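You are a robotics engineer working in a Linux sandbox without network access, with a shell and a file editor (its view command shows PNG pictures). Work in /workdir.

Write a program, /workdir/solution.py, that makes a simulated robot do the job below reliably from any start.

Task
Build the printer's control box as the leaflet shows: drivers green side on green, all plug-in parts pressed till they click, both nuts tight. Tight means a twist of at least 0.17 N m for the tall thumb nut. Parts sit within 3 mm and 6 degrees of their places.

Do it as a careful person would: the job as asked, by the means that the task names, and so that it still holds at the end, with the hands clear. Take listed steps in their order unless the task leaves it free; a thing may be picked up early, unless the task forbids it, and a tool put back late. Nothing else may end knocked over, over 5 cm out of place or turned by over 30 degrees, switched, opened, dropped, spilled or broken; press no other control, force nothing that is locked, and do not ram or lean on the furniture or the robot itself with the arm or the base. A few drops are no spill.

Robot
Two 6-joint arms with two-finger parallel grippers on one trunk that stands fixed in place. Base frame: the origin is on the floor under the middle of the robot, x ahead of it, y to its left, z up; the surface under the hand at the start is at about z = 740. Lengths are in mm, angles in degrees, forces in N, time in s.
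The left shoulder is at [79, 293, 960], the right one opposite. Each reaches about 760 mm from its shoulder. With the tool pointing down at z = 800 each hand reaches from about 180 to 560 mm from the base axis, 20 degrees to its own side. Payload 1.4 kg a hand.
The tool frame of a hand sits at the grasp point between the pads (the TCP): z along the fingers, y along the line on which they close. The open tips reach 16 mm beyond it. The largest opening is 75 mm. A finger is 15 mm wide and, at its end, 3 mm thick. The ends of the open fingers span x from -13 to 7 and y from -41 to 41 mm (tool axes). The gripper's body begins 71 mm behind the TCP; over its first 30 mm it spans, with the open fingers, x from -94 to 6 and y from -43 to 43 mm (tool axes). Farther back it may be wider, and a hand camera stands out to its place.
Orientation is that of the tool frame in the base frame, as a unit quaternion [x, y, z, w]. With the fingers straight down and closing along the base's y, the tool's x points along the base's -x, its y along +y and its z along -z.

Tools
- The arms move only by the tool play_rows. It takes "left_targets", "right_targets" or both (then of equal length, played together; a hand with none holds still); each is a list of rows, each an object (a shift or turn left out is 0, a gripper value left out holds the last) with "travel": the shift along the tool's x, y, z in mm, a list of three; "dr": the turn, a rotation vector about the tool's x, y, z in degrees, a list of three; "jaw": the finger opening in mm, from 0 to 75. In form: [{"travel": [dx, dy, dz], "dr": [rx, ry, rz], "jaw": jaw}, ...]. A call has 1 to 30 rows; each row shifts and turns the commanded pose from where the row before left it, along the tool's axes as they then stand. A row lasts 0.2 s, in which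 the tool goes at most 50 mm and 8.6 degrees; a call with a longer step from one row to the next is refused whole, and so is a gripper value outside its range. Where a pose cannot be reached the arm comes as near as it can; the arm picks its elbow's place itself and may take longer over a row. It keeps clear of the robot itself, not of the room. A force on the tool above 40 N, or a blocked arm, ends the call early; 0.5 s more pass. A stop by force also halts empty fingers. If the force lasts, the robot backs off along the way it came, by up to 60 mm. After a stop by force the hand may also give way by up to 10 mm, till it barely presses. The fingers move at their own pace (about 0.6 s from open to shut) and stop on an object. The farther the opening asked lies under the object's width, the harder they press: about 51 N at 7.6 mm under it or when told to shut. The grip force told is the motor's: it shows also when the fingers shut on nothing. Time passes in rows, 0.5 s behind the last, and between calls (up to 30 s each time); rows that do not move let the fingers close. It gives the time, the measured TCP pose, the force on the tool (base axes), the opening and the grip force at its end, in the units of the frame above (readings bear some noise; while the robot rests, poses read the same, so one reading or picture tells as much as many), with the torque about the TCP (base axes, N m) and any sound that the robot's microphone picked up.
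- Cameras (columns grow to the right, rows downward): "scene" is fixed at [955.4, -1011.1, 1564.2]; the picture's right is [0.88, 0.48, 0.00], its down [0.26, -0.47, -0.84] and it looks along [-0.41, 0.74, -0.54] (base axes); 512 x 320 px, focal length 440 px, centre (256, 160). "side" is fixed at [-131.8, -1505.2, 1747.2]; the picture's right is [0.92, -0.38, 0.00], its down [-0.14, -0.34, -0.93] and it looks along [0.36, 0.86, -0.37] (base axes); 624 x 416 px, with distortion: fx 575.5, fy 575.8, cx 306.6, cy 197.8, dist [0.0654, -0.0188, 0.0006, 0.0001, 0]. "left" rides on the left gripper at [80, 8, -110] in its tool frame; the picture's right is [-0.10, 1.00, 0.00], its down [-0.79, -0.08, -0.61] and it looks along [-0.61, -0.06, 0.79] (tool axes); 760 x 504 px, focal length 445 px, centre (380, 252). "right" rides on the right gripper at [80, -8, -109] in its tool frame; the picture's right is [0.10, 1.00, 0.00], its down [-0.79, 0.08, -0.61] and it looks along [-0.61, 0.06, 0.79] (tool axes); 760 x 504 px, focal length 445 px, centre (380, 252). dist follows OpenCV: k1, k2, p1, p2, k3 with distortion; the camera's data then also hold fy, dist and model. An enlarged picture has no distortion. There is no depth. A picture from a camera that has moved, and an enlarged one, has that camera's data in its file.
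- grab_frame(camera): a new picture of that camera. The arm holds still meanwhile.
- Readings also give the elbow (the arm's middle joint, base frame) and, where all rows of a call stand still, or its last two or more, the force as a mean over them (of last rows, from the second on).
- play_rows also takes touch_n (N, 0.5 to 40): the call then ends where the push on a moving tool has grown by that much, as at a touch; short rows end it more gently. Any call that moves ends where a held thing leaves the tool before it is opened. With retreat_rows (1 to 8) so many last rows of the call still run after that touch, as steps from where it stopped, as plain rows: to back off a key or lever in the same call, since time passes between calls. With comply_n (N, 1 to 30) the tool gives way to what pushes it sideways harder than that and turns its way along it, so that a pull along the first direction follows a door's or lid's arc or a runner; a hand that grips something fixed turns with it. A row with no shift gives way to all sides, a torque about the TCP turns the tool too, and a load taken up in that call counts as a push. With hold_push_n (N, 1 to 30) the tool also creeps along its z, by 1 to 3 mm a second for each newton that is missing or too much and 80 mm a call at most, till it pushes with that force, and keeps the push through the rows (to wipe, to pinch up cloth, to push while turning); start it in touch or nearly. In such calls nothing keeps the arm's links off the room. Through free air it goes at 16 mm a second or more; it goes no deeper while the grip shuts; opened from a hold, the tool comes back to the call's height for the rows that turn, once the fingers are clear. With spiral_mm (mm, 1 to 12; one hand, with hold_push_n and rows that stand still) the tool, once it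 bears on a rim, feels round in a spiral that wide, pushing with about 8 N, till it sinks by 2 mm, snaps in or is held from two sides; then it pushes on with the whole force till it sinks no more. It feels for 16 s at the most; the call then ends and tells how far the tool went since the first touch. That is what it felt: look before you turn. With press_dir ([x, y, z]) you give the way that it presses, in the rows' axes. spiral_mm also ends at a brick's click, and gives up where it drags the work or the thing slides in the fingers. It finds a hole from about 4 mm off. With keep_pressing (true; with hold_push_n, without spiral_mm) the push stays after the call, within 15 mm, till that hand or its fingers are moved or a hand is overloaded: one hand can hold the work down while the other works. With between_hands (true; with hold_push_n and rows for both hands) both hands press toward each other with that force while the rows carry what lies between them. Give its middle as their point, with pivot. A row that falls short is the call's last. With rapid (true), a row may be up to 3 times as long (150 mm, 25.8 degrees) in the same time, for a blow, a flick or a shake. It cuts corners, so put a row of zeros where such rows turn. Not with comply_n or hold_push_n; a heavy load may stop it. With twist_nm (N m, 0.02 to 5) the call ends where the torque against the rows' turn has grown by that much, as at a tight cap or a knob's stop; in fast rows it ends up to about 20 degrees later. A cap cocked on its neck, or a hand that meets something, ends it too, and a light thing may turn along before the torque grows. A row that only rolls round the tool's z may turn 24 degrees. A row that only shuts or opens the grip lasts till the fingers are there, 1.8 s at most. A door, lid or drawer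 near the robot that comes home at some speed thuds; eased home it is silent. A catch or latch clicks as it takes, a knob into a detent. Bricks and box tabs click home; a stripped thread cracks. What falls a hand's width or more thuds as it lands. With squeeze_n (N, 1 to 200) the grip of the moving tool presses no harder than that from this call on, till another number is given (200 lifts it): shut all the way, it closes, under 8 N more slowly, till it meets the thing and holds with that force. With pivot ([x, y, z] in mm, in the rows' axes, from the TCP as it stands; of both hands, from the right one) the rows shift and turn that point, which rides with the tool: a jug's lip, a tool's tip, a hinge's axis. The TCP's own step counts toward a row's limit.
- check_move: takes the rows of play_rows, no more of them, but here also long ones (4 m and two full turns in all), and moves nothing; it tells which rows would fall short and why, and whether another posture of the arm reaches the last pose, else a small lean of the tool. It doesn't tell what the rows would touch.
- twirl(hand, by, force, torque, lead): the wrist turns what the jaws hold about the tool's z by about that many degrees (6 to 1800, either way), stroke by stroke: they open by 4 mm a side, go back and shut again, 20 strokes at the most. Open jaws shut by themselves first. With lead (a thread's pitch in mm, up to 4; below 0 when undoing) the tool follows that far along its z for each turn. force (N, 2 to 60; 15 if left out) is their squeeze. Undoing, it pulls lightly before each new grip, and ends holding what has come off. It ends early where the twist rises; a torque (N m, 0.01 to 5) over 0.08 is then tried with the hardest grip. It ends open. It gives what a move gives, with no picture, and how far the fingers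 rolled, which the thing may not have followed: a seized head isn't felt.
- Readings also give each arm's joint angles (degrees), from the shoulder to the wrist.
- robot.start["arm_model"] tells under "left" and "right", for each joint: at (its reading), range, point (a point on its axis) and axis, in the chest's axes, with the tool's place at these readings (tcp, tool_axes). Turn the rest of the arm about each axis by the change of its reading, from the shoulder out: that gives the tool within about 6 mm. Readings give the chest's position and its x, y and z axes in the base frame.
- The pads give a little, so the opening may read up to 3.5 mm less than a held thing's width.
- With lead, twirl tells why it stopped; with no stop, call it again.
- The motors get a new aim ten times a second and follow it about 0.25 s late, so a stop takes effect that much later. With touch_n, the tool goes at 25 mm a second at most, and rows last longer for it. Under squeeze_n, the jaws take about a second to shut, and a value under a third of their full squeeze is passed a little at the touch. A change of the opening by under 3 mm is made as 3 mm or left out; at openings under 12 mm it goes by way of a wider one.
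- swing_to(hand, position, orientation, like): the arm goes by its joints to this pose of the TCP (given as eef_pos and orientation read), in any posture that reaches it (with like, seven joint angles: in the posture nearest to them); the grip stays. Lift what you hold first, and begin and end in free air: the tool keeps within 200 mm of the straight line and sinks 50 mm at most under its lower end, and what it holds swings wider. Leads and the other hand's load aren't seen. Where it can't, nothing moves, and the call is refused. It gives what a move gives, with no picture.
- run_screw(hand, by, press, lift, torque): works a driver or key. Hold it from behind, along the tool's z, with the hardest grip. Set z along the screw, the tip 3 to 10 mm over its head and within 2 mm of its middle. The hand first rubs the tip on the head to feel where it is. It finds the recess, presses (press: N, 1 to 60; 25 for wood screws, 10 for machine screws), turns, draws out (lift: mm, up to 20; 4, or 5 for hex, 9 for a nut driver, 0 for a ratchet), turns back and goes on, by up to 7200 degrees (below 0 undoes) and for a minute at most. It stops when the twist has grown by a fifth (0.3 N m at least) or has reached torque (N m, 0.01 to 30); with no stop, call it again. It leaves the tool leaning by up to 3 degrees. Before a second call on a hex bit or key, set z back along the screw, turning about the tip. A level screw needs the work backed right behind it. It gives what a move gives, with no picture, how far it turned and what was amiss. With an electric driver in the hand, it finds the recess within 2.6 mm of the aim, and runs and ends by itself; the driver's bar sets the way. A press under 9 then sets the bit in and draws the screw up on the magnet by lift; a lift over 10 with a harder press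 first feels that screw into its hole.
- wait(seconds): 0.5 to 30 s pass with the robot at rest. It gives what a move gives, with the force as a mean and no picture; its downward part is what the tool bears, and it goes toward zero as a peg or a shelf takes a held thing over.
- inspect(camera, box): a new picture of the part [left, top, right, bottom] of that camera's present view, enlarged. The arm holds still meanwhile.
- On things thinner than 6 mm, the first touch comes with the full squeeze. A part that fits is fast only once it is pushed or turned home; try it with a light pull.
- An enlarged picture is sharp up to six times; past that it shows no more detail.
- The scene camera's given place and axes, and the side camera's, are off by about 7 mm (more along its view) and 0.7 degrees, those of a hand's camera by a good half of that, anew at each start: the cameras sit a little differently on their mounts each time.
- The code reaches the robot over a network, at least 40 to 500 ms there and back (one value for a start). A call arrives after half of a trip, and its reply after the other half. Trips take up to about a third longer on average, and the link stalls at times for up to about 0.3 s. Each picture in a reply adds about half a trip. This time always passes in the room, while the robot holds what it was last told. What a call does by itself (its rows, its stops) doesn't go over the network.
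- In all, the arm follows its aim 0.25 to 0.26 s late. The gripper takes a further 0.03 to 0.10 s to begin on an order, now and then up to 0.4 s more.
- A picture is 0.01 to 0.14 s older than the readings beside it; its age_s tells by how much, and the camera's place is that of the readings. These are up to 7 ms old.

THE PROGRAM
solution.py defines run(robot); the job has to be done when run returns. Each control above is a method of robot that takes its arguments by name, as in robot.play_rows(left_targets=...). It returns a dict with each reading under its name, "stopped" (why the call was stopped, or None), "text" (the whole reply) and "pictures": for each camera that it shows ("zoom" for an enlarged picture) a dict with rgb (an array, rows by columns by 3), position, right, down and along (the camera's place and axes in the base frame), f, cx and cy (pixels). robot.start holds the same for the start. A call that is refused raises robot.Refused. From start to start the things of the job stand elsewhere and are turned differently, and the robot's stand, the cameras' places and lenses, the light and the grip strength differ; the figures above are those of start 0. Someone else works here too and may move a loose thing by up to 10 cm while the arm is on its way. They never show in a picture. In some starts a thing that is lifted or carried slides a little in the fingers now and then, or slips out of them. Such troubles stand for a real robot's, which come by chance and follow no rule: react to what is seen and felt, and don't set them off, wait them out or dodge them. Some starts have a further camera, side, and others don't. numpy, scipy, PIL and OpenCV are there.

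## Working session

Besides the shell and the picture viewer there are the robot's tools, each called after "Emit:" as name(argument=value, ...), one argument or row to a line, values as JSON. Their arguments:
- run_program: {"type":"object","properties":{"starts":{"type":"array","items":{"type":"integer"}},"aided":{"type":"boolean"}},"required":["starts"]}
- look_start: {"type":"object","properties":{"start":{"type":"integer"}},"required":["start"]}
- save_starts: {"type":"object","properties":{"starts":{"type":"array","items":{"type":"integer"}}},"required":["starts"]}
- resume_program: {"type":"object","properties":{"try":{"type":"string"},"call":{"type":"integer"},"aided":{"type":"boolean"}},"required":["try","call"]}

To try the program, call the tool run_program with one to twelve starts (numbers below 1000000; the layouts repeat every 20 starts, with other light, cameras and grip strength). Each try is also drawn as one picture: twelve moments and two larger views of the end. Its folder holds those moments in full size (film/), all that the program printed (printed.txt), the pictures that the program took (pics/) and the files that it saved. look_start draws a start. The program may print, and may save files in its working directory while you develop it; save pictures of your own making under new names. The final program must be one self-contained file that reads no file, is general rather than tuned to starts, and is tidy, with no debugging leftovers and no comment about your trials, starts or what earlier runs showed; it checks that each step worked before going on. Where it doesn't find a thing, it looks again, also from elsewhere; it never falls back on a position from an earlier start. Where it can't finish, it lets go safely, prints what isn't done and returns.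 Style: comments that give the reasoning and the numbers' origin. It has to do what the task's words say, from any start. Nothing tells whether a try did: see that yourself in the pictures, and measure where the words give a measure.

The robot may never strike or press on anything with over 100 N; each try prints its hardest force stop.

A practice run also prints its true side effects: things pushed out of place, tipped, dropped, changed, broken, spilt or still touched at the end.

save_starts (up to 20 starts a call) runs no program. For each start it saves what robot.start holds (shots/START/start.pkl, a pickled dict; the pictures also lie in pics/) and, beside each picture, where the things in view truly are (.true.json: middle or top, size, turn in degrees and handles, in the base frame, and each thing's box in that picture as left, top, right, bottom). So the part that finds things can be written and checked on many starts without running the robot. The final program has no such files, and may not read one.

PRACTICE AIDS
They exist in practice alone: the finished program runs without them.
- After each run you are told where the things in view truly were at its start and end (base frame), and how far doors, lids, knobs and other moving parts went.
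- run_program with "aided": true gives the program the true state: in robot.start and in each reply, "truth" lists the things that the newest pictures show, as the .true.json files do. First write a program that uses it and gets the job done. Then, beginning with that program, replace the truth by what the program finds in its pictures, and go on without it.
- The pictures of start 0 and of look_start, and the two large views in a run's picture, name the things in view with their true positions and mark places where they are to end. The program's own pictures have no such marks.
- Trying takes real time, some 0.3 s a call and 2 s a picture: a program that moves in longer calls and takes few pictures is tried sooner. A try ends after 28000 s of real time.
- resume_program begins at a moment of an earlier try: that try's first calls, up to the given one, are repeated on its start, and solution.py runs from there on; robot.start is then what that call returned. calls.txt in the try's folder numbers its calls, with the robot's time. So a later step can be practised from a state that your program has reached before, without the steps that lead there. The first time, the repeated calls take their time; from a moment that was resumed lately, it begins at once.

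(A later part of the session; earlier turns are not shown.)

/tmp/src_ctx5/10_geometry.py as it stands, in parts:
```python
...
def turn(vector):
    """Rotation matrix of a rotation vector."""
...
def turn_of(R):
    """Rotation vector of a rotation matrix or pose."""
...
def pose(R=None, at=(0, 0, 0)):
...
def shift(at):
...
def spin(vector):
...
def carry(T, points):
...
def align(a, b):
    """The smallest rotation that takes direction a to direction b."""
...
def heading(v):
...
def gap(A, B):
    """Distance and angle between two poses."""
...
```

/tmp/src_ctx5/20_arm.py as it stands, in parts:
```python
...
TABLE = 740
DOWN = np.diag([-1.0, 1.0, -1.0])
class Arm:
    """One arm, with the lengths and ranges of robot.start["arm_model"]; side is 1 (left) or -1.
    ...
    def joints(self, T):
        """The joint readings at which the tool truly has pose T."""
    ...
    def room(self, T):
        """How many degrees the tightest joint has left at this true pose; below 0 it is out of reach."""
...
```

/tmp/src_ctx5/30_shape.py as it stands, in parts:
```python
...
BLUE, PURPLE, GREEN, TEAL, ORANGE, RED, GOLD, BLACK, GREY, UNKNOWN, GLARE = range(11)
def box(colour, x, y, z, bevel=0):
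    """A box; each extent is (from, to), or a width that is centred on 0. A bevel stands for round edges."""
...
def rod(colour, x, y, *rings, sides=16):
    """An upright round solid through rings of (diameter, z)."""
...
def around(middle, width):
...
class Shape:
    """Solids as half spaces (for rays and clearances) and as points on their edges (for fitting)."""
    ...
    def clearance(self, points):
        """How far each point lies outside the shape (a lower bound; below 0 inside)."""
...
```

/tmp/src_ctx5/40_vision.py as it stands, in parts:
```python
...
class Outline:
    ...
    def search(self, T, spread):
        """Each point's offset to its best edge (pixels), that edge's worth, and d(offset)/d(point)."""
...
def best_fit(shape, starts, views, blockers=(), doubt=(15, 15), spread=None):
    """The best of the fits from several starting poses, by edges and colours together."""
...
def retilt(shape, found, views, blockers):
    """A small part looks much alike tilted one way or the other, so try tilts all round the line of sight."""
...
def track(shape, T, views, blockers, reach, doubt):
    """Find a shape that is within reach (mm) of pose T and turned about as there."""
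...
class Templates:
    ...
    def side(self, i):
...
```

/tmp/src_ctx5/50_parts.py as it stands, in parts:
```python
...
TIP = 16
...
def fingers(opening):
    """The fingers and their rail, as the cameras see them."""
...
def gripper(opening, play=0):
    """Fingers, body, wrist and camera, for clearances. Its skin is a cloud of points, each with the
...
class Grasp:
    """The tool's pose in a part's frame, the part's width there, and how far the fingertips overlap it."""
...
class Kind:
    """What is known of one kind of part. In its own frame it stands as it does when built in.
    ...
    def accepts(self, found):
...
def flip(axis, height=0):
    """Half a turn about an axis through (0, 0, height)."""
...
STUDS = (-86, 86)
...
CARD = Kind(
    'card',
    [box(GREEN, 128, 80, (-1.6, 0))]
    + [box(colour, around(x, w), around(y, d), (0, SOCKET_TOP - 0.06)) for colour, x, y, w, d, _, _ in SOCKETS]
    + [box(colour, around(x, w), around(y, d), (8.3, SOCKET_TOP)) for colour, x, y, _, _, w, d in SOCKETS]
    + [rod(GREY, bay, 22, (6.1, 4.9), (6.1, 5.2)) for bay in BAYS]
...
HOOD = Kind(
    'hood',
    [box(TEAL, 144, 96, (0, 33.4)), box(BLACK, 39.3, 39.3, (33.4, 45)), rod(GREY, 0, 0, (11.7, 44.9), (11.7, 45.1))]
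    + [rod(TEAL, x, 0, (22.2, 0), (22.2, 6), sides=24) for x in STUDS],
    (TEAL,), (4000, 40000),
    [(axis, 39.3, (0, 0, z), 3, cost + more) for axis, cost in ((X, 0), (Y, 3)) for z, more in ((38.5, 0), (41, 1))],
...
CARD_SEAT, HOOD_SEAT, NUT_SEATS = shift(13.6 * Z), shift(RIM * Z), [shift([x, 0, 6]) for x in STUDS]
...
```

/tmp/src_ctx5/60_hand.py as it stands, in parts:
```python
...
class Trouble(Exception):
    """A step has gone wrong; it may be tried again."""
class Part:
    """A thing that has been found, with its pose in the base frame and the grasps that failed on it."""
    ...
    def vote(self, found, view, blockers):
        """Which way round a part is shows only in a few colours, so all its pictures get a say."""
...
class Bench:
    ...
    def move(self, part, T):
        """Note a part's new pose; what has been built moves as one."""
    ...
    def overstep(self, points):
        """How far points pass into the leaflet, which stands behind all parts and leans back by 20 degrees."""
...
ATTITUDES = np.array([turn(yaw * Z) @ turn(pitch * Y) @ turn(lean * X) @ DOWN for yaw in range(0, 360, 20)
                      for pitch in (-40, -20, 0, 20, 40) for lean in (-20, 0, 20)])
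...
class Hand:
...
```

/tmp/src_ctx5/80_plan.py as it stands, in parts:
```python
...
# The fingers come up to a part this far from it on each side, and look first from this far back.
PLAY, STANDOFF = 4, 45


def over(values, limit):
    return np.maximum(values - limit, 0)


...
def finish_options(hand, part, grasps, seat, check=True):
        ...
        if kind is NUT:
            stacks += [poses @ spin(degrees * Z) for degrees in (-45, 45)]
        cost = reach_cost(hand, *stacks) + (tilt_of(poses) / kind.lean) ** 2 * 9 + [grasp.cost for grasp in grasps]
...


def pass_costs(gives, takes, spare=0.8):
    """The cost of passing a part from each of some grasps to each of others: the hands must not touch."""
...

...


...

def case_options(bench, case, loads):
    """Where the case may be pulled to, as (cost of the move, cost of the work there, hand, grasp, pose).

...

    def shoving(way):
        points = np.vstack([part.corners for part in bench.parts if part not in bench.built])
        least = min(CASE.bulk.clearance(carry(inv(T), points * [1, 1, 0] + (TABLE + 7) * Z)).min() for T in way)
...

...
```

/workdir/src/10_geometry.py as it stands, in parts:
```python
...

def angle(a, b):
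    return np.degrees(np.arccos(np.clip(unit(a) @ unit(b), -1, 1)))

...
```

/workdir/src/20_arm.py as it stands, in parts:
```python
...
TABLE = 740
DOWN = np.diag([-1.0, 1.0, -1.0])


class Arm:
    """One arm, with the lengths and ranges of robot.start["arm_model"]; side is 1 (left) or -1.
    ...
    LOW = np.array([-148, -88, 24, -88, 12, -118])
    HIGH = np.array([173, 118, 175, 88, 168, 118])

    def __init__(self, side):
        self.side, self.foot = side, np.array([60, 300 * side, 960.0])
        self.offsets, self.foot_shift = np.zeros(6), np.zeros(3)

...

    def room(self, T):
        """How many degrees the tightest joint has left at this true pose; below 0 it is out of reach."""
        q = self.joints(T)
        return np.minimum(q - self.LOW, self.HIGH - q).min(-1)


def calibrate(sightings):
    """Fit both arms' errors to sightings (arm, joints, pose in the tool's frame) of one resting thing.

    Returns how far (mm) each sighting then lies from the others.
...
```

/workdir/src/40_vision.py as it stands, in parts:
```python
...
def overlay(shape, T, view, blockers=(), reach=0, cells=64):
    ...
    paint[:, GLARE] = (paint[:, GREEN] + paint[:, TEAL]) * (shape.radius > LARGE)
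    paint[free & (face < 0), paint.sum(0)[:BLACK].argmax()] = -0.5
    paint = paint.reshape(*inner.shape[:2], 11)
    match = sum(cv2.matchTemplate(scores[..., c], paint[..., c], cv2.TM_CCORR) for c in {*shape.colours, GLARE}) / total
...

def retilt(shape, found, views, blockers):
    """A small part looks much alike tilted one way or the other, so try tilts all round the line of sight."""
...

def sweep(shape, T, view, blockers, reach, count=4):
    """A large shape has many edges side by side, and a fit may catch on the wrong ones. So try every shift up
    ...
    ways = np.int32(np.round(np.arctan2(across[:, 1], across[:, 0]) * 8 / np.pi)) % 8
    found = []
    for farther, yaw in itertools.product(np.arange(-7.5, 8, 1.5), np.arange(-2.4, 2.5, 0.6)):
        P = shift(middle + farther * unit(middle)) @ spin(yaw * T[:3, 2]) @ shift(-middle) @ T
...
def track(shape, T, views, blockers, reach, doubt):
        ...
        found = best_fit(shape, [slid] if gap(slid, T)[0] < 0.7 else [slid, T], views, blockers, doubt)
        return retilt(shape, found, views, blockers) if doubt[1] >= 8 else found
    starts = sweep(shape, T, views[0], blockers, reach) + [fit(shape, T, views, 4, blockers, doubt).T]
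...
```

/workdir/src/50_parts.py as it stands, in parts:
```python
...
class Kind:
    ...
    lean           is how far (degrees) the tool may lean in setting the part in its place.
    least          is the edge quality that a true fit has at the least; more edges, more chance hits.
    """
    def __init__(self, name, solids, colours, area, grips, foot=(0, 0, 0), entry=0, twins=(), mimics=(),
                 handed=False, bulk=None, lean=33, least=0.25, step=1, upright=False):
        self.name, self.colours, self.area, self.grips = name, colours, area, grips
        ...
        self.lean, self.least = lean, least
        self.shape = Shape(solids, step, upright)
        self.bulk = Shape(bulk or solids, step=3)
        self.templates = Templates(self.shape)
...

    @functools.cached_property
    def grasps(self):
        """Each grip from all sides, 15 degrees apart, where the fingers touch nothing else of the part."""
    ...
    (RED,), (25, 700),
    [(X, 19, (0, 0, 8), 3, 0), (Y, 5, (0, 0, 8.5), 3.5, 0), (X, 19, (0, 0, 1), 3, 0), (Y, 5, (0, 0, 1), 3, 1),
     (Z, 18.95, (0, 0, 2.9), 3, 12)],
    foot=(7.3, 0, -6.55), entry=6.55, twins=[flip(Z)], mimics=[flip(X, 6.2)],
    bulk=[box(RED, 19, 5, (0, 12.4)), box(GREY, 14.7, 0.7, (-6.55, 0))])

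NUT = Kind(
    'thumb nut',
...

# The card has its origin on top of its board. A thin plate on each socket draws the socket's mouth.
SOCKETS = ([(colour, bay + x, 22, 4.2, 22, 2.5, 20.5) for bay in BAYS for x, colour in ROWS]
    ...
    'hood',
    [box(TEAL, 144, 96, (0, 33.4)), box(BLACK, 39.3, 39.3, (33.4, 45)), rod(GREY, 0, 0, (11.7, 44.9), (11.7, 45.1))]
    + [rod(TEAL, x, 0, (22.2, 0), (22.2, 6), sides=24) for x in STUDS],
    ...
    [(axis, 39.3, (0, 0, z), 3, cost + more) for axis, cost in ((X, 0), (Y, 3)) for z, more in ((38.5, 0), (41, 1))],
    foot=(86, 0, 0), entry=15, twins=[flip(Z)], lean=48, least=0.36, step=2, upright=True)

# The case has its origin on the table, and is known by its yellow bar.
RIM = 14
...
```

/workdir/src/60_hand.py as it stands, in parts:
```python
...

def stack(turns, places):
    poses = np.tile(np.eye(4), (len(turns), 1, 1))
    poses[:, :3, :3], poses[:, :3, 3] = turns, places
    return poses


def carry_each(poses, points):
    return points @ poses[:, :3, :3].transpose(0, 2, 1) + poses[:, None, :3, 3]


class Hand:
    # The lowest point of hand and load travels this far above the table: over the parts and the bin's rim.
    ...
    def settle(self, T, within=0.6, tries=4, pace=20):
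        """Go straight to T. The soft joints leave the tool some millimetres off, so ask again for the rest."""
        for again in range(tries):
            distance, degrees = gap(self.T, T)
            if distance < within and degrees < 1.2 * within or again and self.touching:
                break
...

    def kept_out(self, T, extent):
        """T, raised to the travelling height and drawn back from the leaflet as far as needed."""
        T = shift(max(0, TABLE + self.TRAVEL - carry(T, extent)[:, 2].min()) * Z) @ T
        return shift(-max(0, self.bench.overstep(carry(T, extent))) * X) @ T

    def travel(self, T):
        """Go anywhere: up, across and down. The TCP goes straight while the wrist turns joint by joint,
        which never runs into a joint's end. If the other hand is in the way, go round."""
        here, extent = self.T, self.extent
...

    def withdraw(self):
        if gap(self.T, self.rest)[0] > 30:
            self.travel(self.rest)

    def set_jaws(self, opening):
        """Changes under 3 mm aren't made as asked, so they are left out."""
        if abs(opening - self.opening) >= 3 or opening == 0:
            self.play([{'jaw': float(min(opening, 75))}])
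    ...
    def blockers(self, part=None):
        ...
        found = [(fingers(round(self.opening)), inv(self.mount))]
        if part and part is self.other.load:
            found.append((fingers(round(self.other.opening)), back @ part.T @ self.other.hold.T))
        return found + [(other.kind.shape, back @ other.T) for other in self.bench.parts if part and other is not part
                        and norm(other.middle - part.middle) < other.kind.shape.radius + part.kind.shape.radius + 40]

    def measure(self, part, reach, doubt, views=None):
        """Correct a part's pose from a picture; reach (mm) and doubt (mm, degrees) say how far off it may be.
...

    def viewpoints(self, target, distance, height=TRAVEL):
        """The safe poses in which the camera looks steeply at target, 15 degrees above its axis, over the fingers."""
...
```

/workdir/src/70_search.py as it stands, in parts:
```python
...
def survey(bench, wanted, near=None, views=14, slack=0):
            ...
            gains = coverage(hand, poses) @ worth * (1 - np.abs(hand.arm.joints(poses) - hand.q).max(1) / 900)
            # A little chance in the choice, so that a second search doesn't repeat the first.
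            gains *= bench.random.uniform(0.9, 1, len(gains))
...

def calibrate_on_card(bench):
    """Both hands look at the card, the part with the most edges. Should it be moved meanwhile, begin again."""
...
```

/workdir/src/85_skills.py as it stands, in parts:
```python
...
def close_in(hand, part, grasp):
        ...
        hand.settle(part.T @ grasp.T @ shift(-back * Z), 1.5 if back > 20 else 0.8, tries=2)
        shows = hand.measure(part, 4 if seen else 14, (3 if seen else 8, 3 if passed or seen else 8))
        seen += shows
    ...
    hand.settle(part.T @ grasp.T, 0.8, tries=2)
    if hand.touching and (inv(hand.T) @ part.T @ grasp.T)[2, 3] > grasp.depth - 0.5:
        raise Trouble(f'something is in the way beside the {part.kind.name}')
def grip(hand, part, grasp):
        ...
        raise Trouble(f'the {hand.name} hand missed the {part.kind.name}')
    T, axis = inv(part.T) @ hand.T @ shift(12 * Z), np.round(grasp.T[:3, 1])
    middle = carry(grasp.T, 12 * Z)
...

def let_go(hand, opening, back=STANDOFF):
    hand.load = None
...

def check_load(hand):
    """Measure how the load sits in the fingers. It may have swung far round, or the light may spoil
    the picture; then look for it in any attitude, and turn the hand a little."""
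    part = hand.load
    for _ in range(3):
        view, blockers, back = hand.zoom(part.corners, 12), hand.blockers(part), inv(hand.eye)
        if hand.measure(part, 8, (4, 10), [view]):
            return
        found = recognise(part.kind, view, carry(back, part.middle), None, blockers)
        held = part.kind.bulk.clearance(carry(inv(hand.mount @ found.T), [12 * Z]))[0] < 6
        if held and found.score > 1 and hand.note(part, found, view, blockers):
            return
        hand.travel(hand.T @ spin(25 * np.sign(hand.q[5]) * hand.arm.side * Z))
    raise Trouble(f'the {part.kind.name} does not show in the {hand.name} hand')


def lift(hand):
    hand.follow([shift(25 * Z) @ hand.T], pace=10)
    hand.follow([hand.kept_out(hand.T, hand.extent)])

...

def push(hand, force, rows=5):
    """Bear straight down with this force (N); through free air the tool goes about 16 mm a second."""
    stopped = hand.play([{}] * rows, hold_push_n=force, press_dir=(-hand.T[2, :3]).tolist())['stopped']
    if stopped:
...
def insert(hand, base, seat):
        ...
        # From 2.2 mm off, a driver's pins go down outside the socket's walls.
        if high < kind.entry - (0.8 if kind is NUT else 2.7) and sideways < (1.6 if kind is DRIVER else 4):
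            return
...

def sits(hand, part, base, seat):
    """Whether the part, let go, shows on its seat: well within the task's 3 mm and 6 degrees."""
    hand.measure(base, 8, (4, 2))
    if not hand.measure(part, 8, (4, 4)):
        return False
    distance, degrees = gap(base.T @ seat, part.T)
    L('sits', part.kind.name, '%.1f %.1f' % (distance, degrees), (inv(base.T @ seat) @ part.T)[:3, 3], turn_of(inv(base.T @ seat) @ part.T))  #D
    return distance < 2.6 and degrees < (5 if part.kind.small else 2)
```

```bash
cd /workdir && cut -c12-260 runs/018_start0/log.txt | sed -n 2,25p
```

```text
 70.0 -301.9448730904902 800 right hand would fall short: row 9 (row 9: the arm would meet the robot's body; short by 189.0 mm and 0.0 degrees; no clear posture reaches the last pose from here)
 70.0 -328.57927068753844 800 right hand would fall short: row 9 (row 9: the arm would meet the robot's body; short by 110.0 mm and 0.0 degrees; no clear posture reaches the last pose from here)
 70.0 -187.73749800438554 800 right hand would fall short: row 9 (row 9: the arm would meet the robot's body; short by 150.0 mm and 0.0 degrees; no clear posture reaches the last pose from here)
 70.0 -201.3229638041455 755 right hand would fall short: row 9 (row 9: the arm would meet the robot's body; short by 122.0 mm and 0.0 degrees; no clear posture reaches the last pose from here)
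 70.0 -26.46397864303924 900 right hand would fall short: row 9 (row 9: the arm would meet the robot's body; short by 21.0 mm and 0.0 degrees; no clear posture reaches the last pose from here; it does with the tool turned by [-10.0, 12.0, -1.0] degr
 70.0 -400.12210067612347 860 right hand would fall short: row 9 (row 9: the arm would meet the robot's body; short by 143.0 mm and 0.0 degrees; no clear posture reaches the last pose from here)
 220.0 -363.78218973199427 900 right hand would fall short: row 9 (row 9: the arm would meet the robot's body; short by 39.0 mm and 0.0 degrees; no clear posture reaches the last pose from here; it does with the tool turned by [7.0, 11.0, 7.0] degre
 250.0 -123.40809451891738 900 every row is in reach
 190.0 -308.9613900592393 755 right hand would fall short: row 9 (row 9: the arm would meet the robot's body; short by 25.0 mm and 0.0 degrees; no clear posture reaches the last pose from here; it does with the tool turned by [-14.0, 27.0, 0.0] degr
 70.0 -476.8547186416903 900 every row is in reach
 80.0 -274.57089426127254 755 right hand would fall short: row 9 (row 9: the arm would meet the robot's body; short by 112.0 mm and 0.0 degrees; no clear posture reaches the last pose from here)
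 70.0 -11.646926953212414 755 right hand would fall short: row 9 (row 9: the arm would meet the robot's body; short by 231.0 mm and 0.0 degrees; no clear posture reaches the last pose from here)
 120.0 -281.4422323673964 950 right hand would fall short: row 9 (row 9: the arm would meet the robot's body; short by 47.0 mm and 0.0 degrees; no clear posture reaches the last pose from here)
 70.0 -313.1571724991808 755 right hand would fall short: row 9 (row 9: the arm would meet the robot's body; short by 226.0 mm and 0.0 degrees; no clear posture reaches the last pose from here)
 70.0 -70.51483451793803 800 right hand would fall short: row 9 (row 9: the arm would meet the robot's body; short by 120.0 mm and 0.0 degrees; no clear posture reaches the last pose from here)
 70.0 -325.84877645578763 860 right hand would fall short: row 9 (row 9: the arm would meet the robot's body; short by 104.0 mm and 0.0 degrees; no clear posture reaches the last pose from here)
 70.0 8.701388241789914 800 right hand would fall short: row 9 (row 9: the arm would meet the robot's body; short by 247.0 mm and 0.0 degrees; no clear posture reaches the last pose from here)
 210.0 -284.14369718876185 1000 every row is in reach
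 100.0 -270.60467754578485 900 right hand would fall short: row 9 (row 9: the arm would meet the robot's body; short by 72.0 mm and 0.0 degrees; no clear posture reaches the last pose from here)
 220.0 -155.01533821037492 950 every row is in reach
 70.0 -455.1669224379215 800 right hand would fall short: row 9 (row 9: the arm would meet the robot's body; short by 121.0 mm and 0.0 degrees; no clear posture reaches the last pose from here; it does with the tool turned by [11.0, 9.0, 3.0] degree
 70.0 -324.3028861301526 900 right hand would fall short: row 9 (row 9: the arm would meet the robot's body; short by 97.0 mm and 0.0 degrees; no clear posture reaches the last pose from here)
 80.0 -33.83939274357084 950 right hand would fall short: row 9 (row 9: the arm would meet the robot's body; short by 20.0 mm and 0.0 degrees; no clear posture reaches the last pose from here; it does with the tool turned by [-3.0, 14.0, 3.0] degree
 70.0 -138.85381621051044 860 right hand would fall short: row 9 (row 9: the arm would meet the robot's body; short by 116.0 mm and 0.0 degrees; no clear posture reaches the last pose from here)
```

```bash
cd /workdir && export OMP_NUM_THREADS=1 && cat > /tmp/b.py <<'EOF'
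import sys,re; sys.path.insert(0,'/workdir')
from dev import *
D=pickle.load(open('runs/018_start0/probe.pkl','rb'))
arm=Arm(-1);C=[];F=[]
for A,B,t in D:
    m=re.search(r"fall short: row 9 \(row 9: the arm would meet the robot's body; short by ([\d.]+)",t)
    if m: C.append(shift(float(m[1])*X)@B)
    elif 'every row' in t: F.append(B)
    else: print(t[:150])
C,F=np.array(C),np.array(F);print(len(C),len(F))
def pts(P,p):
    loc=np.array([[0,0,10],[-44,0,-75],[-44,0,-166.3],[80,0,-110],[-44,75,-80],[-44,-75,-80]])
    return carry_each(P,loc)
def clear(P,p):
    X0,Z1,Z0,W=p[:4];q=pts(P,p)
    d=np.stack([q[...,0]-X0,np.abs(q[...,1])-W,np.maximum(q[...,2]-Z1,Z0-q[...,2])],-1)
    return (norm(np.maximum(d,0),axis=-1)+np.minimum(d.max(-1),0)-np.r_[20,p[4],p[5],p[6],p[7],p[7]]).min(1)
from scipy.optimize import differential_evolution
f=lambda p:np.log1p((clear(C,p)/8)**2).sum()+np.log1p((np.minimum(clear(F,p),0)/8)**2).sum()
r=differential_evolution(f,[(100,260),(840,980),(600,900),(380,600),(0,90),(0,90),(0,70),(0,60)],seed=0,maxiter=150)
print(r.x,r.fun);print(np.sort(clear(C,r.x)).round());print(np.sort(clear(F,r.x)).round())
for P,c in zip(C,clear(C,r.x)):
    if abs(c)>15: print(round(c),P[:3,3],P[:3,2],arm.joints(P))
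EOF
python /tmp/b.py
```

```text
right hand would fall short: row 7, 8, 9 (row 7: the arm would meet the other arm; short by 16.0 mm and 2.0 degrees; no clear posture reaches the last
right hand would fall short: row 8, 9 (row 8: the arm would meet the other arm; short by 40.0 mm and 5.0 degrees; no clear posture reaches the last po
right hand would fall short: row 8, 9 (row 8: the arm would meet the other arm; short by 57.0 mm and 11.0 degrees; no clear posture reaches the last p
84 23
[251.63 870.34 869.68 576.31   7.58  14.24   8.04   7.83] 58.9605467717818
[-8. -8. -7. -7. -6. -6. -6. -6. -6. -6. -6. -5. -5. -4. -4. -4. -4. -3. -3. -3. -3. -3. -2. -2. -2. -2. -2. -2. -2. -2. -1. -1. -1. -0. -0. -0. -0. -0. -0.  0.  0.  0.
  0.  1.  1.  1.  1.  1.  2.  2.  2.  2.  3.  3.  3.  4.  4.  4.  6.  7.  7.  7.  7.  8.  8.  9.  9.  9. 10. 11. 13. 22. 22. 22. 24. 27. 28. 31. 33. 50. 50. 50. 50. 51.]
[ -8.  -5.  -5.  -2.  -0.  -0.  -0.   0.   1.   2.   3.   6.  50.  55.  93.  97. 100. 100. 103. 103. 104. 104. 105.]
31 [ 220.   -187.74  800.  ] [ 0.11  0.92 -0.39] [-22.85  48.16 152.95  12.15  27.46  62.61]
51 [ 167.   -281.44  950.  ] [ 0.43 -0.06 -0.9 ] [ 51.39 -48.61 142.44  72.67 111.9  -14.18]
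50 [100.   -33.84 950.  ] [ 0.25  0.28 -0.93] [ 79.9  -21.65 132.06  50.42 101.36 111.82]
22 [ 297.   -325.29  755.  ] [ 0.5   0.21 -0.84] [-12.21  10.08 162.93 -20.66  71.87 -39.07]
27 [ 315.  -196.5  755. ] [ 0.51  0.3  -0.81] [ 11.07  17.76 160.17 -32.62  78.8   28.04]
22 [236.   -51.59 755.  ] [ 0.29  0.27 -0.92] [ 59.61  21.75 139.75  -3.95  96.65  -9.1 ]
28 [ 269.   -126.28  755.  ] [ 0.15 -0.05 -0.99] [ 54.22  24.08 137.75  15.57  98.76 -78.9 ]
50 [ 139.  -336.6  950. ] [-0.2   0.14 -0.97] [-39.23 -20.34 131.61  82.74  90.87  33.26]
50 [ 134.   -350.39  950.  ] [-0.04 -0.02 -1.  ] [-13.02 -33.4  135.44  80.24  91.49 -39.71]
24 [ 299.  -266.1  755. ] [ 0.68 -0.65 -0.34] [ 50.31  54.76 138.07  -1.89 159.57 -24.72]
50 [ 116.   -379.56  950.  ] [ 0.04 -0.03 -1.  ] [-28.1  -44.32 138.64  82.83  90.29 -77.59]
22 [323.   -51.98 755.  ] [ 0.65  0.16 -0.74] [ 49.29  26.79 142.56 -26.   112.95  42.3 ]
33 [307.  -71.4 800. ] [ 0.47  0.55 -0.69] [ 34.31  13.09 153.81 -32.47  79.17  25.15]
```

```bash
cd /workdir && export OMP_NUM_THREADS=1 && cat >> /tmp/b.py <<'EOF'
print('-----')
G=gripper(30).corners
def clear2(P,p):
    X0,Z1,Z0,r1,r2,W=p
    w=carry_each(P,np.array([[-44,0,-166.3]]))
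    J=arm.joints(P);out=(w[:,0]-arm.foot)*[1,1,0];out/=norm(out,axis=1,keepdims=True)
    pitch=np.radians(J[:,1]+J[:,2]+J[:,3]-90)
    w2=w[:,0]-74*(out*np.cos(pitch)[:,None]-Z*np.sin(pitch)[:,None])
    q=np.concatenate([carry_each(P,G),w,w2[:,None]],1)
    d=np.stack([q[...,0]-X0,np.abs(q[...,1])-W,np.maximum(q[...,2]-Z1,Z0-q[...,2])],-1)
    return (norm(np.maximum(d,0),axis=-1)+np.minimum(d.max(-1),0)-np.r_[np.zeros(len(G)),r1,r2]).min(1)
f=lambda p:np.log1p((clear2(C,p)/8)**2).sum()+np.log1p((np.minimum(clear2(F,p),0)/8)**2).sum()
r=differential_evolution(f,[(150,260),(860,980),(700,880),(0,90),(0,90),(400,600)],seed=0,maxiter=100)
print(r.x,r.fun);print(np.sort(clear2(C,r.x)).round());print(np.sort(clear2(F,r.x)).round())
for P,c in zip(C,clear2(C,r.x)):
    if abs(c)>15: print(round(c),P[:3,3],P[:3,2],arm.joints(P))
EOF
sed -i 's/maxiter=150/maxiter=1/' /tmp/b.py; python /tmp/b.py | sed -n '/-----/,$p'
```

```text
-----
[258.22 878.41 872.66   7.6    2.57 569.77] 30.032788950072373
[-4. -3. -3. -3. -3. -3. -3. -3. -2. -2. -2. -2. -2. -2. -2. -2. -2. -2. -2. -2. -2. -2. -2. -2. -2. -1. -1. -1. -1. -1. -1. -1. -1. -1. -1. -1. -1. -1. -1. -1. -1. -1.
 -0.  0.  0.  0.  0.  1.  1.  1.  1.  1.  1.  1.  1.  1.  1.  1.  2.  2.  2.  2.  3.  3.  3.  3.  4.  4.  4.  4.  4.  5.  6.  6.  7.  8.  8. 10. 21. 49. 50. 53. 55. 55.]
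[ -3.  -3.  -2.  -2.  -0.   2.   2.   3.   4.   4.   7.   7.  15.  53.  72.  88.  98.  98.  99. 100. 102. 103. 104.]
49 [ 167.   -281.44  950.  ] [ 0.43 -0.06 -0.9 ] [ 51.39 -48.61 142.44  72.67 111.9  -14.18]
50 [100.   -33.84 950.  ] [ 0.25  0.28 -0.93] [ 79.9  -21.65 132.06  50.42 101.36 111.82]
21 [253.   -64.09 755.  ] [-0.19 -0.21 -0.96] [ 57.55  39.35 108.66  48.35  87.38 -93.78]
53 [ 139.  -336.6  950. ] [-0.2   0.14 -0.97] [-39.23 -20.34 131.61  82.74  90.87  33.26]
55 [ 134.   -350.39  950.  ] [-0.04 -0.02 -1.  ] [-13.02 -33.4  135.44  80.24  91.49 -39.71]
55 [ 116.   -379.56  950.  ] [ 0.04 -0.03 -1.  ] [-28.1  -44.32 138.64  82.83  90.29 -77.59]
```

```bash
cd /workdir && export OMP_NUM_THREADS=1 && sed -i 's/\[(150,260),(860,980),(700,880),(0,90),(0,90),(400,600)\]/[(100,220),(880,980),(600,840),(0,90),(0,90),(400,600)]/' /tmp/b.py; python /tmp/b.py | sed -n '/-----/,$p'
```

```text
-----
[161.45 880.54 786.81  26.56  30.7  411.8 ] 72.04703031034
[-30. -30. -23. -22. -21. -19. -19. -18. -16. -16. -16. -14. -13. -13. -11.  -9.  -9.  -9.  -8.  -8.  -5.  -5.  -4.  -4.  -4.  -3.  -2.  -2.  -1.  -1.  -1.  -1.  -1.
  -1.  -0.  -0.  -0.  -0.   0.   1.   1.   1.   1.   1.   1.   1.   1.   2.   2.   2.   2.   2.   2.   2.   2.   2.   2.   2.   3.   3.   3.   3.   3.   3.   3.   3.
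   3.   4.   4.   4.   5.   7.  12.  13.  18.  20.  24.  29.  47.  48.  51.  53.  53.  54.]
[-20.  -3.   2.   2.  11.  13.  25.  33.  38.  39.  43.  44.  51.  71.  81.  86.  96.  96.  97.  98. 100. 101. 102.]
-18 [ 259.   -363.78  900.  ] [ 0.84 -0.16 -0.52] [-21.42 -68.28 170.87  19.35  80.99 -17.06]
-30 [ 192.   -274.57  755.  ] [-0.06 -0.11 -0.99] [ 17.77  14.79 152.55  18.02  95.13  -1.56]
47 [ 167.   -281.44  950.  ] [ 0.43 -0.06 -0.9 ] [ 51.39 -48.61 142.44  72.67 111.9  -14.18]
-23 [ 191.   -455.17  800.  ] [ 0.32 -0.07 -0.94] [-60.45  -0.75 151.38  16.32  75.59  -5.33]
48 [100.   -33.84 950.  ] [ 0.25  0.28 -0.93] [ 79.9  -21.65 132.06  50.42 101.36 111.82]
20 [ 149.   -449.83  860.  ] [ 0.11  0.52 -0.85] [-72.36  23.05 119.17  66.34  74.78  -5.75]
-30 [ 143.   -460.04  800.  ] [-0.48 -0.49 -0.72] [-29.33  19.99 142.51  31.53 131.74  21.13]
54 [ 253.   -357.99  900.  ] [ 0.37 -0.73 -0.57] [ 26.25  -6.88 148.16  37.7  145.18  -1.93]
-19 [ 173.   -353.29  755.  ] [-0.33  0.39 -0.86] [-33.87  36.51 133.29  39.73  81.83  -6.45]
-16 [ 211.  -246.5  755. ] [ 0.18 -0.65 -0.74] [ 53.9   41.15 133.86  34.22 121.95  -3.83]
-16 [236.   -51.59 755.  ] [ 0.29  0.27 -0.92] [ 59.61  21.75 139.75  -3.95  96.65  -9.1 ]
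18 [ 206.   -295.74  800.  ] [-0.13 -0.03 -0.99] [  3.8    7.41 144.99  35.06  91.09  -2.94]
-21 [ 197.   -152.83  755.  ] [-0.04  0.16 -0.99] [ 26.84  13.7  155.91   8.3   80.88  82.82]
24 [ 218. -256.  900.] [ 0.53  0.6  -0.6 ] [-44.83 -19.27 160.01  43.8   37.2   22.38]
-19 [234.  -96.8 860. ] [ 0.69  0.53 -0.49] [ 70.13 -16.5  173.35 -32.84 117.79 -25.96]
51 [ 139.  -336.6  950. ] [-0.2   0.14 -0.97] [-39.23 -20.34 131.61  82.74  90.87  33.26]
53 [ 134.   -350.39  950.  ] [-0.04 -0.02 -1.  ] [-13.02 -33.4  135.44  80.24  91.49 -39.71]
-22 [ 199.   -344.15  755.  ] [ 0.01 -0.07 -1.  ] [  0.44   8.14 160.58  10.46  94.19 -48.88]
29 [ 218.   -288.53  900.  ] [ 0.47  0.54 -0.7 ] [-49.62 -14.42 152.64  50.42  44.72  18.1 ]
53 [ 116.   -379.56  950.  ] [ 0.04 -0.03 -1.  ] [-28.1  -44.32 138.64  82.83  90.29 -77.59]
-16 [332.   -53.06 755.  ] [ 0.62  0.32 -0.71] [ 58.11  38.68 148.89 -47.76 111.01 -95.73]
```

```bash
cd /workdir && export OMP_NUM_THREADS=1 && cat >> /tmp/b.py <<'EOF'
print('=====')
def clear3(P,p):
    X0,Z1=p[:2]
    q=carry_each(P,np.array([[0,0,0],[-44,0,-85],[80,0,-110],[-44,0,-166],[-44,0,-230]]))
    d=np.stack([q[...,0]-X0,q[...,2]-Z1,p[8]-q[...,2]],-1)
    plate=norm(np.maximum(d,0),axis=-1)+np.minimum(d.max(-1),0)
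    foot=norm(q-np.c_[60,-300,0]-np.clip(q[...,2:],0,p[9])*Z,axis=-1)-p[7]+1000*(q[...,2]<880)
    return (np.minimum(plate,foot)-p[2:7]).min(1)
f=lambda p:np.log1p((clear3(C,p)/8)**2).sum()+np.log1p((np.minimum(clear3(F,p),0)/8)**2).sum()
r=differential_evolution(f,[(120,150),(880,930),(0,60),(20,110),(10,90),(10,90),(0,90),(20,90),(780,880),(900,1020)],seed=0,maxiter=150)
print(r.x,r.fun);print(np.sort(clear3(C,r.x)).round());print(np.sort(clear3(F,r.x)).round())
EOF
sed -i 's/maxiter=100/maxiter=1/' /tmp/b.py; python /tmp/b.py | sed -n '/=====/,$p'
```

```text
=====
[150.   880.    24.89  63.35  28.41  22.66  18.34  51.22 812.18 973.99] 90.26130527730436
[-37. -33. -31. -29. -24. -24. -22. -21. -18. -12. -10.  -9.  -9.  -9.  -8.  -8.  -8.  -7.  -6.  -6.  -5.  -5.  -5.  -5.  -5.  -4.  -4.  -4.  -4.  -4.  -2.  -2.  -2.
  -2.  -2.  -1.  -1.  -1.  -1.  -1.  -1.  -0.  -0.   0.   1.   1.   2.   2.   3.   3.   3.   3.   4.   6.   7.   7.   8.   8.   8.   9.  10.  11.  11.  11.  11.  12.
  12.  12.  12.  13.  13.  13.  13.  13.  14.  15.  15.  16.  16.  16.  18.  18.  21.  45.]
[-83. -52. -50. -49.  -5.  -5.  -5.   6.   6.  12.  18.  32.  34.  41.  43.  45.  50.  51.  57.  59.  87.  92.  95.]
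```

```bash
cd /workdir && export OMP_NUM_THREADS=1 && python - <<'EOF'
from ed import *
# --- the stand
sub('10_','''def angle(a, b):''','''def stack(turns, places):
    poses = np.tile(np.eye(4), (len(turns), 1, 1))
    poses[:, :3, :3], poses[:, :3, 3] = turns, places
    return poses


def carry_each(poses, points):
    return points @ np.swapaxes(poses[..., :3, :3], -1, -2) + poses[..., None, :3, 3]


def angle(a, b):''')
between('60_','def stack(turns, places):','class Hand:','')
sub('20_','''DOWN = np.diag([-1.0, 1.0, -1.0])
''','''DOWN = np.diag([-1.0, 1.0, -1.0])
# The arms stand on a plate. This is its upper front edge (x, z), with the margin that check_move shows.
PLATE = 160, 885
''')
sub('20_','''    HIGH = np.array([173, 118, 175, 88, 168, 118])
''','''    HIGH = np.array([173, 118, 175, 88, 168, 118])
    # The outermost points of the gripper's body, camera and wrist.
    HULL = np.array([[x, side * y, z] for side in (1, -1) for x, y, z in (
        (-94, 43, -65), (6, 43, -71), (98, 23, -100), (-74, 30, -190), (-14, 30, -190))])
''')
between('20_','    def room(self, T):','def calibrate','''    def room(self, T):
        """How many degrees the tightest joint has left at this true pose; below 0 it is out of reach.
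        A degree is worth about 3 mm, and so the room before the plate counts too."""
        q, hull = self.joints(T), carry_each(T, self.HULL)
        plate = (hull[..., ::2] - PLATE).max(-1).min(-1)
        return np.minimum(np.minimum(q - self.LOW, self.HIGH - q).min(-1), 6 + plate / 3)


''')
between('60_','    def kept_out(self','    def travel','''    def kept_out(self, T, extent):
        """T, raised to the travelling height or over the arms' plate, and drawn back from the leaflet as far as needed."""
        points = carry(T, extent)
        floor = np.interp(points[:, 0], (PLATE[0], PLATE[0] + 30), (PLATE[1] + 10, TABLE + self.TRAVEL))
        T = shift(max(0, (floor - points[:, 2]).max()) * Z) @ T
        return shift(-max(0, self.bench.overstep(carry(T, extent))) * X) @ T

''')
# --- shapes
sub('50_','''    least          is the edge quality''','''    phases         are the turns about its axis in which a lobed, otherwise round part may show.
    least          is the edge quality''')
sub('50_','''handed=False, bulk=None, lean=33, least=0.25, step=1, upright=False):''','''handed=False, bulk=None, lean=33, phases=(0,), least=0.25, step=1, upright=False):''')
sub('50_','''        self.shape = Shape(solids, step, upright)
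''','''        self.looks = [Shape([(colour, carry(spin(degrees * Z), corners)) for colour, corners in solids], step, upright)
                      for degrees in phases]
        self.shape = self.looks[0]
''')
sub('50_','''    @functools.cached_property
    def grasps''','''    def pinched(self, grasp):
        """The grasp as the shut pads leave it: they centre the part and line it up."""
        T = grasp.T @ shift(12 * Z)
        axis = max((*np.eye(3), *-np.eye(3)), key=lambda axis: axis @ T[:3, 1])
        point = next(point for _, width, point, _, _ in self.grips if width == grasp.width)
        T = pose(align(T[:3, 1], axis) @ T[:3, :3], T[:3, 3] + axis * ((point - T[:3, 3]) @ axis))
        return Grasp(T @ shift(-12 * Z), grasp.width, grasp.depth)

    @functools.cached_property
    def grasps''')
between('50_',"    [(X, 19, (0, 0, 8), 3, 0)","    foot=(7.3",'''    # Held by its faces it shows edge-on to the camera, which then can't tell how it leans.
    [(X, 19, (0, 0, 8), 3, 0), (X, 19, (0, 0, 1), 3, 0), (Y, 5, (0, 0, 8.5), 3.5, 14), (Y, 5, (0, 0, 1), 3, 15),
     (Z, 18.95, (0, 0, 2.9), 3, 24)],
''')
between('50_',"NUT = Kind(","# The card has its origin",'''# The knob has ten lobes; every other one of them together make a convex solid.
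KNOB = np.array([turn((lobe + a) * Z) @ [11.5 + 0.5 * np.cos(np.radians(10 * a)) - bevel, 0, z]
                 for lobe in range(0, 360, 72) for a in (-9, -4, 4, 9) for bevel, z in ((0.5, 31), (0, 31.5), (0, 41), (1, 42))])
NUT = Kind(
    'thumb nut',
    [rod(GOLD, 0, 0, (13, 0), (14, 0.5), (14, 32), sides=24), (GREY, KNOB), (GREY, KNOB @ turn(36 * Z)),
     rod(BLACK, 0, 0, (7, -0.1), (7, 42.1))],
    (GOLD,), (60, 1000),
    [(axis, width, (0, 0, z), depth, 0) for axis in (X, Y) for width, z, depth in ((14, 7, 5), (14, 21, 5), (24, 36, 6))],
    entry=9, twins=[spin(degrees * Z) for degrees in range(30, 360, 30)], mimics=[spin(12 * Z), spin(24 * Z)],
    bulk=[rod(GOLD, 0, 0, (14, 0), (14, 31), sides=12), rod(GREY, 0, 0, (24, 31), (24, 42), sides=12)],
    lean=9, phases=(0, -12, 12))

''')
between('50_',"    [box(TEAL, 144, 96, (0, 33.4))","    foot=(86",'''    [box(TEAL, 144, 96, (0, 34), 0.6), box(BLACK, 40, 40, (32, 46), 1.4), rod(GREY, 0, 0, (11.6, 45.9), (11.6, 46.1))]
    + [box(BLACK, around(side * x, 2), 60, (33.9, 34.1)) for side in (-1, 1) for x in range(34, 59, 6)]
    + [rod(TEAL, x, 0, (22, 0), (22, 6), sides=24) for x in STUDS],
    (TEAL,), (4000, 40000),
    [(axis, 40, (0, 0, z), 3, cost + more) for axis, cost in ((X, 0), (Y, 3)) for z, more in ((39, 0), (41.5, 1))],
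''')
sub('50_','''    foot=(86, 0, 0), entry=15, twins=[flip(Z)], lean=48''','''    foot=(86, 0, 0), entry=15, twins=[flip(Z)],
    bulk=[box(TEAL, 144, 96, (0, 34)), box(BLACK, 40, 40, (34, 45.5)), box(TEAL, 194, 22, (0, 6))],
    lean=48''')
# --- vision
sub('40_','''    paint[free & (face < 0), paint.sum(0)[:BLACK].argmax()] = -0.5
''','''    paint[free & (face < 0), max(sorted({*shape.colours} & {*range(BLACK)}), key=paint.sum(0).item)] = -0.5
''')
between('40_','def retilt(','def sweep','''def retilt(shape, found, views, blockers, doubt=(15, 15)):
    """A small part looks much alike tilted one way or the other, so try tilts all round the line of sight;
    or, if it is in doubt by 8 degrees or more about one axis only, about that."""
    middle, free = carry(found.T, shape.middle), np.ones(3) * doubt[1] >= 8
    axes = [side * axis for axis in found.T[:3, :3].T[free] for side in (1, -1)]
    if free.all():
        axes = [align(Z, middle) @ turn(degrees * Z) @ X for degrees in range(0, 360, 60)]
    starts = [shift(middle) @ spin(degrees * axis) @ shift(-middle) @ found.T for degrees in (18, 36) for axis in axes]
    other = best_fit(shape, starts, views, blockers, doubt if not free.all() else (15, 15))
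    return other if other.score > found.score + (0.03 if free.all() else 0.08) else found


''')
sub('40_','''        return retilt(shape, found, views, blockers) if doubt[1] >= 8 else found''','''        return retilt(shape, found, views, blockers, doubt)''')
sub('40_','''itertools.product(np.arange(-7.5, 8, 1.5), np.arange(-2.4, 2.5, 0.6)):''','''itertools.product(np.arange(-steps, steps + 1) * 1.5, np.arange(-2.4, 2.5, 0.6)):''')
sub('40_','''    found = []
    for farther, yaw''','''    found, steps = [], int(reach / 2.6)
    for farther, yaw''')
between('60_','    def measure(self, part','    def viewpoints','''    def locate(self, part, reach, doubt, views):
        """Fit a part near its last pose; reach (mm) and doubt (mm, degrees) say how far off that may be."""
        T, mm, degrees = inv(self.eye) @ part.T, np.full(3, doubt[0], float), np.full(3, doubt[1], float)
        if part in self.bench.built:
            # The box stays flat on the table.
            mm[2], degrees[:2] = mm[2] / 2, 1
        elif part is self.load and max(gap(part.kind.pinched(self.hold).T, self.hold.T)) < 3:
            # Between flat pads it can only slide along them and swing about the line on which they close.
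            pinched = part.kind.pinched(self.hold).T
            T, across = inv(pinched @ self.mount), np.abs(pinched[:3, 1]) > 0.5
            mm[across], degrees[~across] = 0.3, 0.4
        if part.kind is NUT:
            degrees[2] = max(degrees[2], 5)
        return max((track(shape, T, views, self.blockers(part), reach, (mm, degrees)) for shape in part.kind.looks),
                   key=lambda found: found.score)

    def measure(self, part, reach, doubt, views=None):
        """Correct a part's pose from a picture. Tells whether the part shows there."""
        views = views or [self.zoom(part.corners, reach + 2)]
        return self.note(part, self.locate(part, reach, doubt, views), views[0], self.blockers(part))

    def note(self, part, found, view, blockers):
        if not part.kind.accepts(found):
            return False
        part.vote(found, view, blockers)
        if part.kind is NUT:
            # Its turn about its own axis is ours to choose: as it was or, lying, with a grip's axis level.
            axes = (self.eye @ found.T)[:3, :3]
            lying = abs(axes[2, 2]) < 0.8 and part not in (self.load, self.other.load)
            found.T = found.T @ spin(heading((Z if lying else part.T[:3, 0]) @ axes) * Z)
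        self.bench.move(part, self.eye @ found.T)
        if part is self.load:
            self.hold = Grasp(inv(self.mount @ found.T), self.hold.width, self.hold.depth)
        return True

''')
sub('60_','''        if part and part is self.other.load:
            found.append((fingers(round(self.other.opening)), back @ part.T @ self.other.hold.T))
''','''        if part and gap(self.other.T, part.T)[0] < 150:
            tool = part.T @ self.other.hold.T if part is self.other.load else self.other.T
            found.append((fingers(round(self.other.opening)), back @ tool))
''')
sub('60_','''        for again in range(tries):
            distance, degrees = gap(self.T, T)
            if distance < within and degrees < 1.2 * within or again and self.touching:''','''        for _ in range(tries):
            distance, degrees = gap(self.T, T)
            if distance < within and degrees < 1.2 * within or self.touching:''')
between('60_','    def withdraw(self):','    def set_jaws','''    def withdraw(self):
        """Make room for the other hand. A load stays low over the table, in case it slips out."""
        T = pose(DOWN, [380, 330 * self.arm.side, 880]) if self.load else self.rest
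        if gap(self.T, T)[0] > 30:
            self.travel(T)

''')
sub('70_','''            # A little chance in the choice''','''            if hand.other.load:
                gains *= carry_each(poses, hand.arm.HULL)[..., 1].dot(-hand.arm.side).max(1) < 170
            # A little chance in the choice''')
# --- skills
between('85_','''    T, axis = inv(part.T) @ hand.T @ shift(12 * Z)''','def let_go','''    hand.load, hand.hold = part, part.kind.pinched(Grasp(inv(part.T) @ hand.T, grasp.width, grasp.depth))


''')
sub('85_','''    if hand.touching and (inv(hand.T) @ part.T @ grasp.T)[2, 3] > grasp.depth - 0.5:''','''    if (inv(hand.T) @ part.T @ grasp.T)[2, 3] > grasp.depth - (0.5 if hand.touching else -1):''')
sub('85_','''        shows = hand.measure(part, 4 if seen else 14''','''        if gap(hand.T, part.T @ grasp.T)[0] > back + 20:
            raise Trouble(f'the {hand.name} hand does not get to the {part.kind.name}')
        shows = hand.measure(part, 4 if seen else 14''')
between('85_','def check_load','def lift','''def check_load(hand):
    """Measure how the load sits in the fingers. If that fits poorly it may have swung far round, so
    look for it in any attitude; or the light may spoil the picture, so turn the hand a little."""
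    part = hand.load
    for _ in range(3):
        view, blockers = hand.zoom(part.corners, 12), hand.blockers(part)
        found = hand.locate(part, 8, (4, 10), [view])
        if found.score < 1.1 or not part.kind.accepts(found):
            other = recognise(part.kind, view, carry(inv(hand.eye), part.middle), None, blockers)
            held = part.kind.bulk.clearance(carry(inv(hand.mount @ other.T), [12 * Z]))[0] < 6
            if held and other.score > max(found.score + 0.12, 1):
                found = other
        if hand.note(part, found, view, blockers):
            return
        hand.travel(hand.T @ spin(25 * np.sign(hand.q[5]) * hand.arm.side * Z))
    raise Trouble(f'the {part.kind.name} does not show in the {hand.name} hand')


''')
sub('85_','''def push(hand, force, rows=5):
    """Bear straight down with this force (N); through free air the tool goes about 16 mm a second."""
    stopped = hand.play([{}] * rows, hold_push_n=force, press_dir=(-hand.T[2, :3]).tolist())['stopped']''','''def push(hand, force, rows=5, **options):
    """Bear straight down with this force (N); through free air the tool goes about 16 mm a second."""
    stopped = hand.play([{}] * rows, hold_push_n=force, press_dir=(-hand.T[2, :3]).tolist(), **options)['stopped']''')
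sub('85_','''kind.entry - (0.8 if kind is NUT else 2.7)''','''kind.entry - (1.3 if kind is NUT else 2.7)''')
between('85_','def sits(',None,'''def sits(hand, part, base, seat):
    """Whether the part, let go, shows on its seat: within the task's 3 mm and 6 degrees.

    Under the hood little of the case shows, but a hood that isn't on its studs lies aslant or far off.
    """
    if part.kind is not HOOD:
        hand.measure(base, 8, (4, 2))
    if not hand.measure(part, 8, (4, 4)):
        return False
    distance, degrees = gap(base.T @ seat, part.T)
    L('sits', part.kind.name, '%.1f %.1f' % (distance, degrees), (inv(base.T @ seat) @ part.T)[:3, 3], turn_of(inv(base.T @ seat) @ part.T))  #D
    return distance < (6 if part.kind is HOOD else 2.6) and degrees < (5 if part.kind.small else 2.2)


def start_thread(hand):
    """Turn the nut on by one stroke under a light push, so that it stays on its stud when let go."""
    nut = hand.load
    hand.follow([nut.T @ spin(-degrees * Z) @ hand.hold.T for degrees in np.linspace(0, STROKE, 17)[1:]], hold_push_n=3)


def hold_down(hand, T):
    """Press on the hood with shut fingertips; the box alone would spin with the nut."""
    hand.travel(shift(30 * Z) @ T)
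    hand.set_jaws(0)
    hand.settle(shift(10 * Z) @ T, 2, tries=2)
    push(hand, 5, rows=8)
    push(hand, 20, keep_pressing=True)
    if gap(hand.T, T)[0] > 14:
        raise Trouble(f'the {hand.name} hand does not bear on the hood')


def screw_down(hand, nut, grasp, hood, seat):
    """Twirl the nut a turn at a time, with the fingers centred anew for each, until it is down and tight."""
    close_in(hand, nut, grasp)
    for _ in range(12):
        reply = hand.act('twirl', hand=hand.name, by=360, force=15, torque=TIGHT, lead=1)
        hand.set_jaws(grasp.width + 2 * PLAY + 4)
        near = hand.zoom(nut.corners, 8)
        if not hand.measure(nut, 8, (4, 1.5), [near]):
            raise Trouble('the nut does not show between the fingers')
        hand.measure(hood, 8, (4, 2), [hand.zoom(hood.corners, 8), near])
        L('twirled', 'off', (inv(hood.T @ seat) @ nut.T)[:3, 3], 'tool', (inv(nut.T @ grasp.T) @ hand.T)[:3, 3], 'q', hand.q, 'Tq', np.array(hand.read('ft_torque')) * 100, tru('nut'), tru('case'))  #D
        if 'twist' in reply['text'].split('truth')[0] and misfit(nut, hood, seat)[1] < 1.5:
            return
        hand.settle(nut.T @ grasp.T, 0.8, tries=3)
    raise Trouble('the nut does not come tight')
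''')
# --- plan
sub('80_','''PLAY, STANDOFF = 4, 45
''','''PLAY, STANDOFF = 4, 45
# A stroke of twirl (degrees), and the twist asked of it (N m): half as much again as the task's 0.17.
STROKE, TIGHT = 120, 0.25
# A nut is turned by its knob, with the fingertips at the knob's lower edge, 3 mm over the hood's top at the end.
KNOB_GRASP = Grasp(pose(DOWN, (31 + TIP) * Z), 24, 6)
''')
sub('80_','''spin(degrees * Z) for degrees in (-45, 45)]''','''spin(degrees * Z) for degrees in (STROKE / 2, STROKE)]''')
sub('80_','''def pass_costs(''','''def holding_option(hand, hood, seat):
    """How this hand best presses on the hood (at that pose) while the other turns the nut on this seat: cost and pose.

    The turning hand sweeps a cone, from 25 mm round its tips to 110 mm round its body. This hand
    has to keep out of that, and its wrist on its own side.
    """
    stud = (hood @ seat)[:3, 3]
    spots = carry(hood, [[-np.sign(seat[0, 3]) * x, y, 34] for x, y in ((58, 0), (54, -32), (54, 32), (0, -35), (0, 35))])
    poses = stack(np.tile(ATTITUDES, (len(spots), 1, 1)), np.repeat(spots, len(ATTITUDES), axis=0)) @ shift(-TIP * Z)
    costs = reach_cost(hand, poses, shift(30 * Z) @ poses) + (tilt_of(poses) / 30) ** 2
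    poses, costs = poses[np.isfinite(costs)], costs[np.isfinite(costs)]
    if not len(poses):
        return np.inf, None
    skin = carry_each(poses, gripper(0).skin)
    clear = (norm((skin - stud)[..., :2], axis=2) - np.interp(skin[..., 2] - stud[2], (31, 105), (25, 110))).min(1)
    beside = (carry_each(poses, -hand.arm.TOOL[None])[:, 0, 1] - stud[1]) * hand.arm.side
    above = HOOD.bulk.clearance(carry(inv(hood), skin.reshape(-1, 3)) + 5 * Z).reshape(len(poses), -1).min(1)
    costs += (over(50, clear) / 20) ** 2 + (over(160, beside) / 40) ** 2 + 0.3 * over(hand.bench.overstep(skin), -10)
    costs[(clear < 5) | (beside < 50) | (above < 0) | (skin[..., 2].min(1) < spots[0, 2] - 5)] = np.inf
    return costs.min(), poses[costs.argmin()]


def turning_options(bench, hood, seat):
    """For each hand that can turn the nut on this seat: the cost, the hand, its grasp at a stroke's end,
    and the pose of the other hand."""
    options = []
    for hand in bench.hands:
        costs, twins = finish_options(hand, Part(NUT, None), [KNOB_GRASP], hood @ seat, False)
        if np.isfinite(costs[0]):
            cost, T = holding_option(hand.other, hood, seat)
            options.append((costs[0] + cost, hand, hood @ seat @ twins[0] @ KNOB_GRASP.T @ spin(STROKE * Z), T))
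    return [option for option in options if np.isfinite(option[0])]


def pass_costs(''')
between('80_','def case_options','    def shoving','''def case_options(bench, case, loads, seats):
    """Where the case may be pulled to, as (cost of the move, cost of the work there, hand, grasp, pose).

    It only goes toward the robot, along the lane in which it stands, and may be turned. loads are
    the large parts that are still to be put on, with their seats, and seats those of the nuts. The
    plug-in parts need no reckoning: where a hand can turn both nuts, it reaches the sockets between them.
    """
    picks = {(hand, part): pick_options(hand, part)[0] for hand in bench.hands for part in [case] + [p for p, _ in loads]}

    def work(T):
        cost = sum((2 if part.kind is CARD else 1)
                   * min((picks[hand, part] + finish_options(hand, part, part.kind.grasps, T @ seat, False)[0]).min()
                         for hand in bench.hands).clip(0, 60) for part, seat in loads)
        return cost + sum(min([40] + [option[0] for option in turning_options(bench, T @ HOOD_SEAT, seat)]) for seat in seats)

''')
sub('80_','''        points = np.vstack([part.corners for part in bench.parts if part not in bench.built])''','''        points = np.vstack([np.zeros((1, 3))] + [part.corners for part in bench.parts if part not in bench.built])''')
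EOF
grep -n "spots" src/80_plan.py | head; sed -n 1,12p src/90_job.py >/dev/null
```

```text
94:    spots = carry(hood, [[-np.sign(seat[0, 3]) * x, y, 34] for x, y in ((58, 0), (54, -32), (54, 32), (0, -35), (0, 35))])
95:    poses = stack(np.tile(ATTITUDES, (len(spots), 1, 1)), np.repeat(spots, len(ATTITUDES), axis=0)) @ shift(-TIP * Z)
105:    costs[(clear < 5) | (beside < 50) | (above < 0) | (skin[..., 2].min(1) < spots[0, 2] - 5)] = np.inf
```

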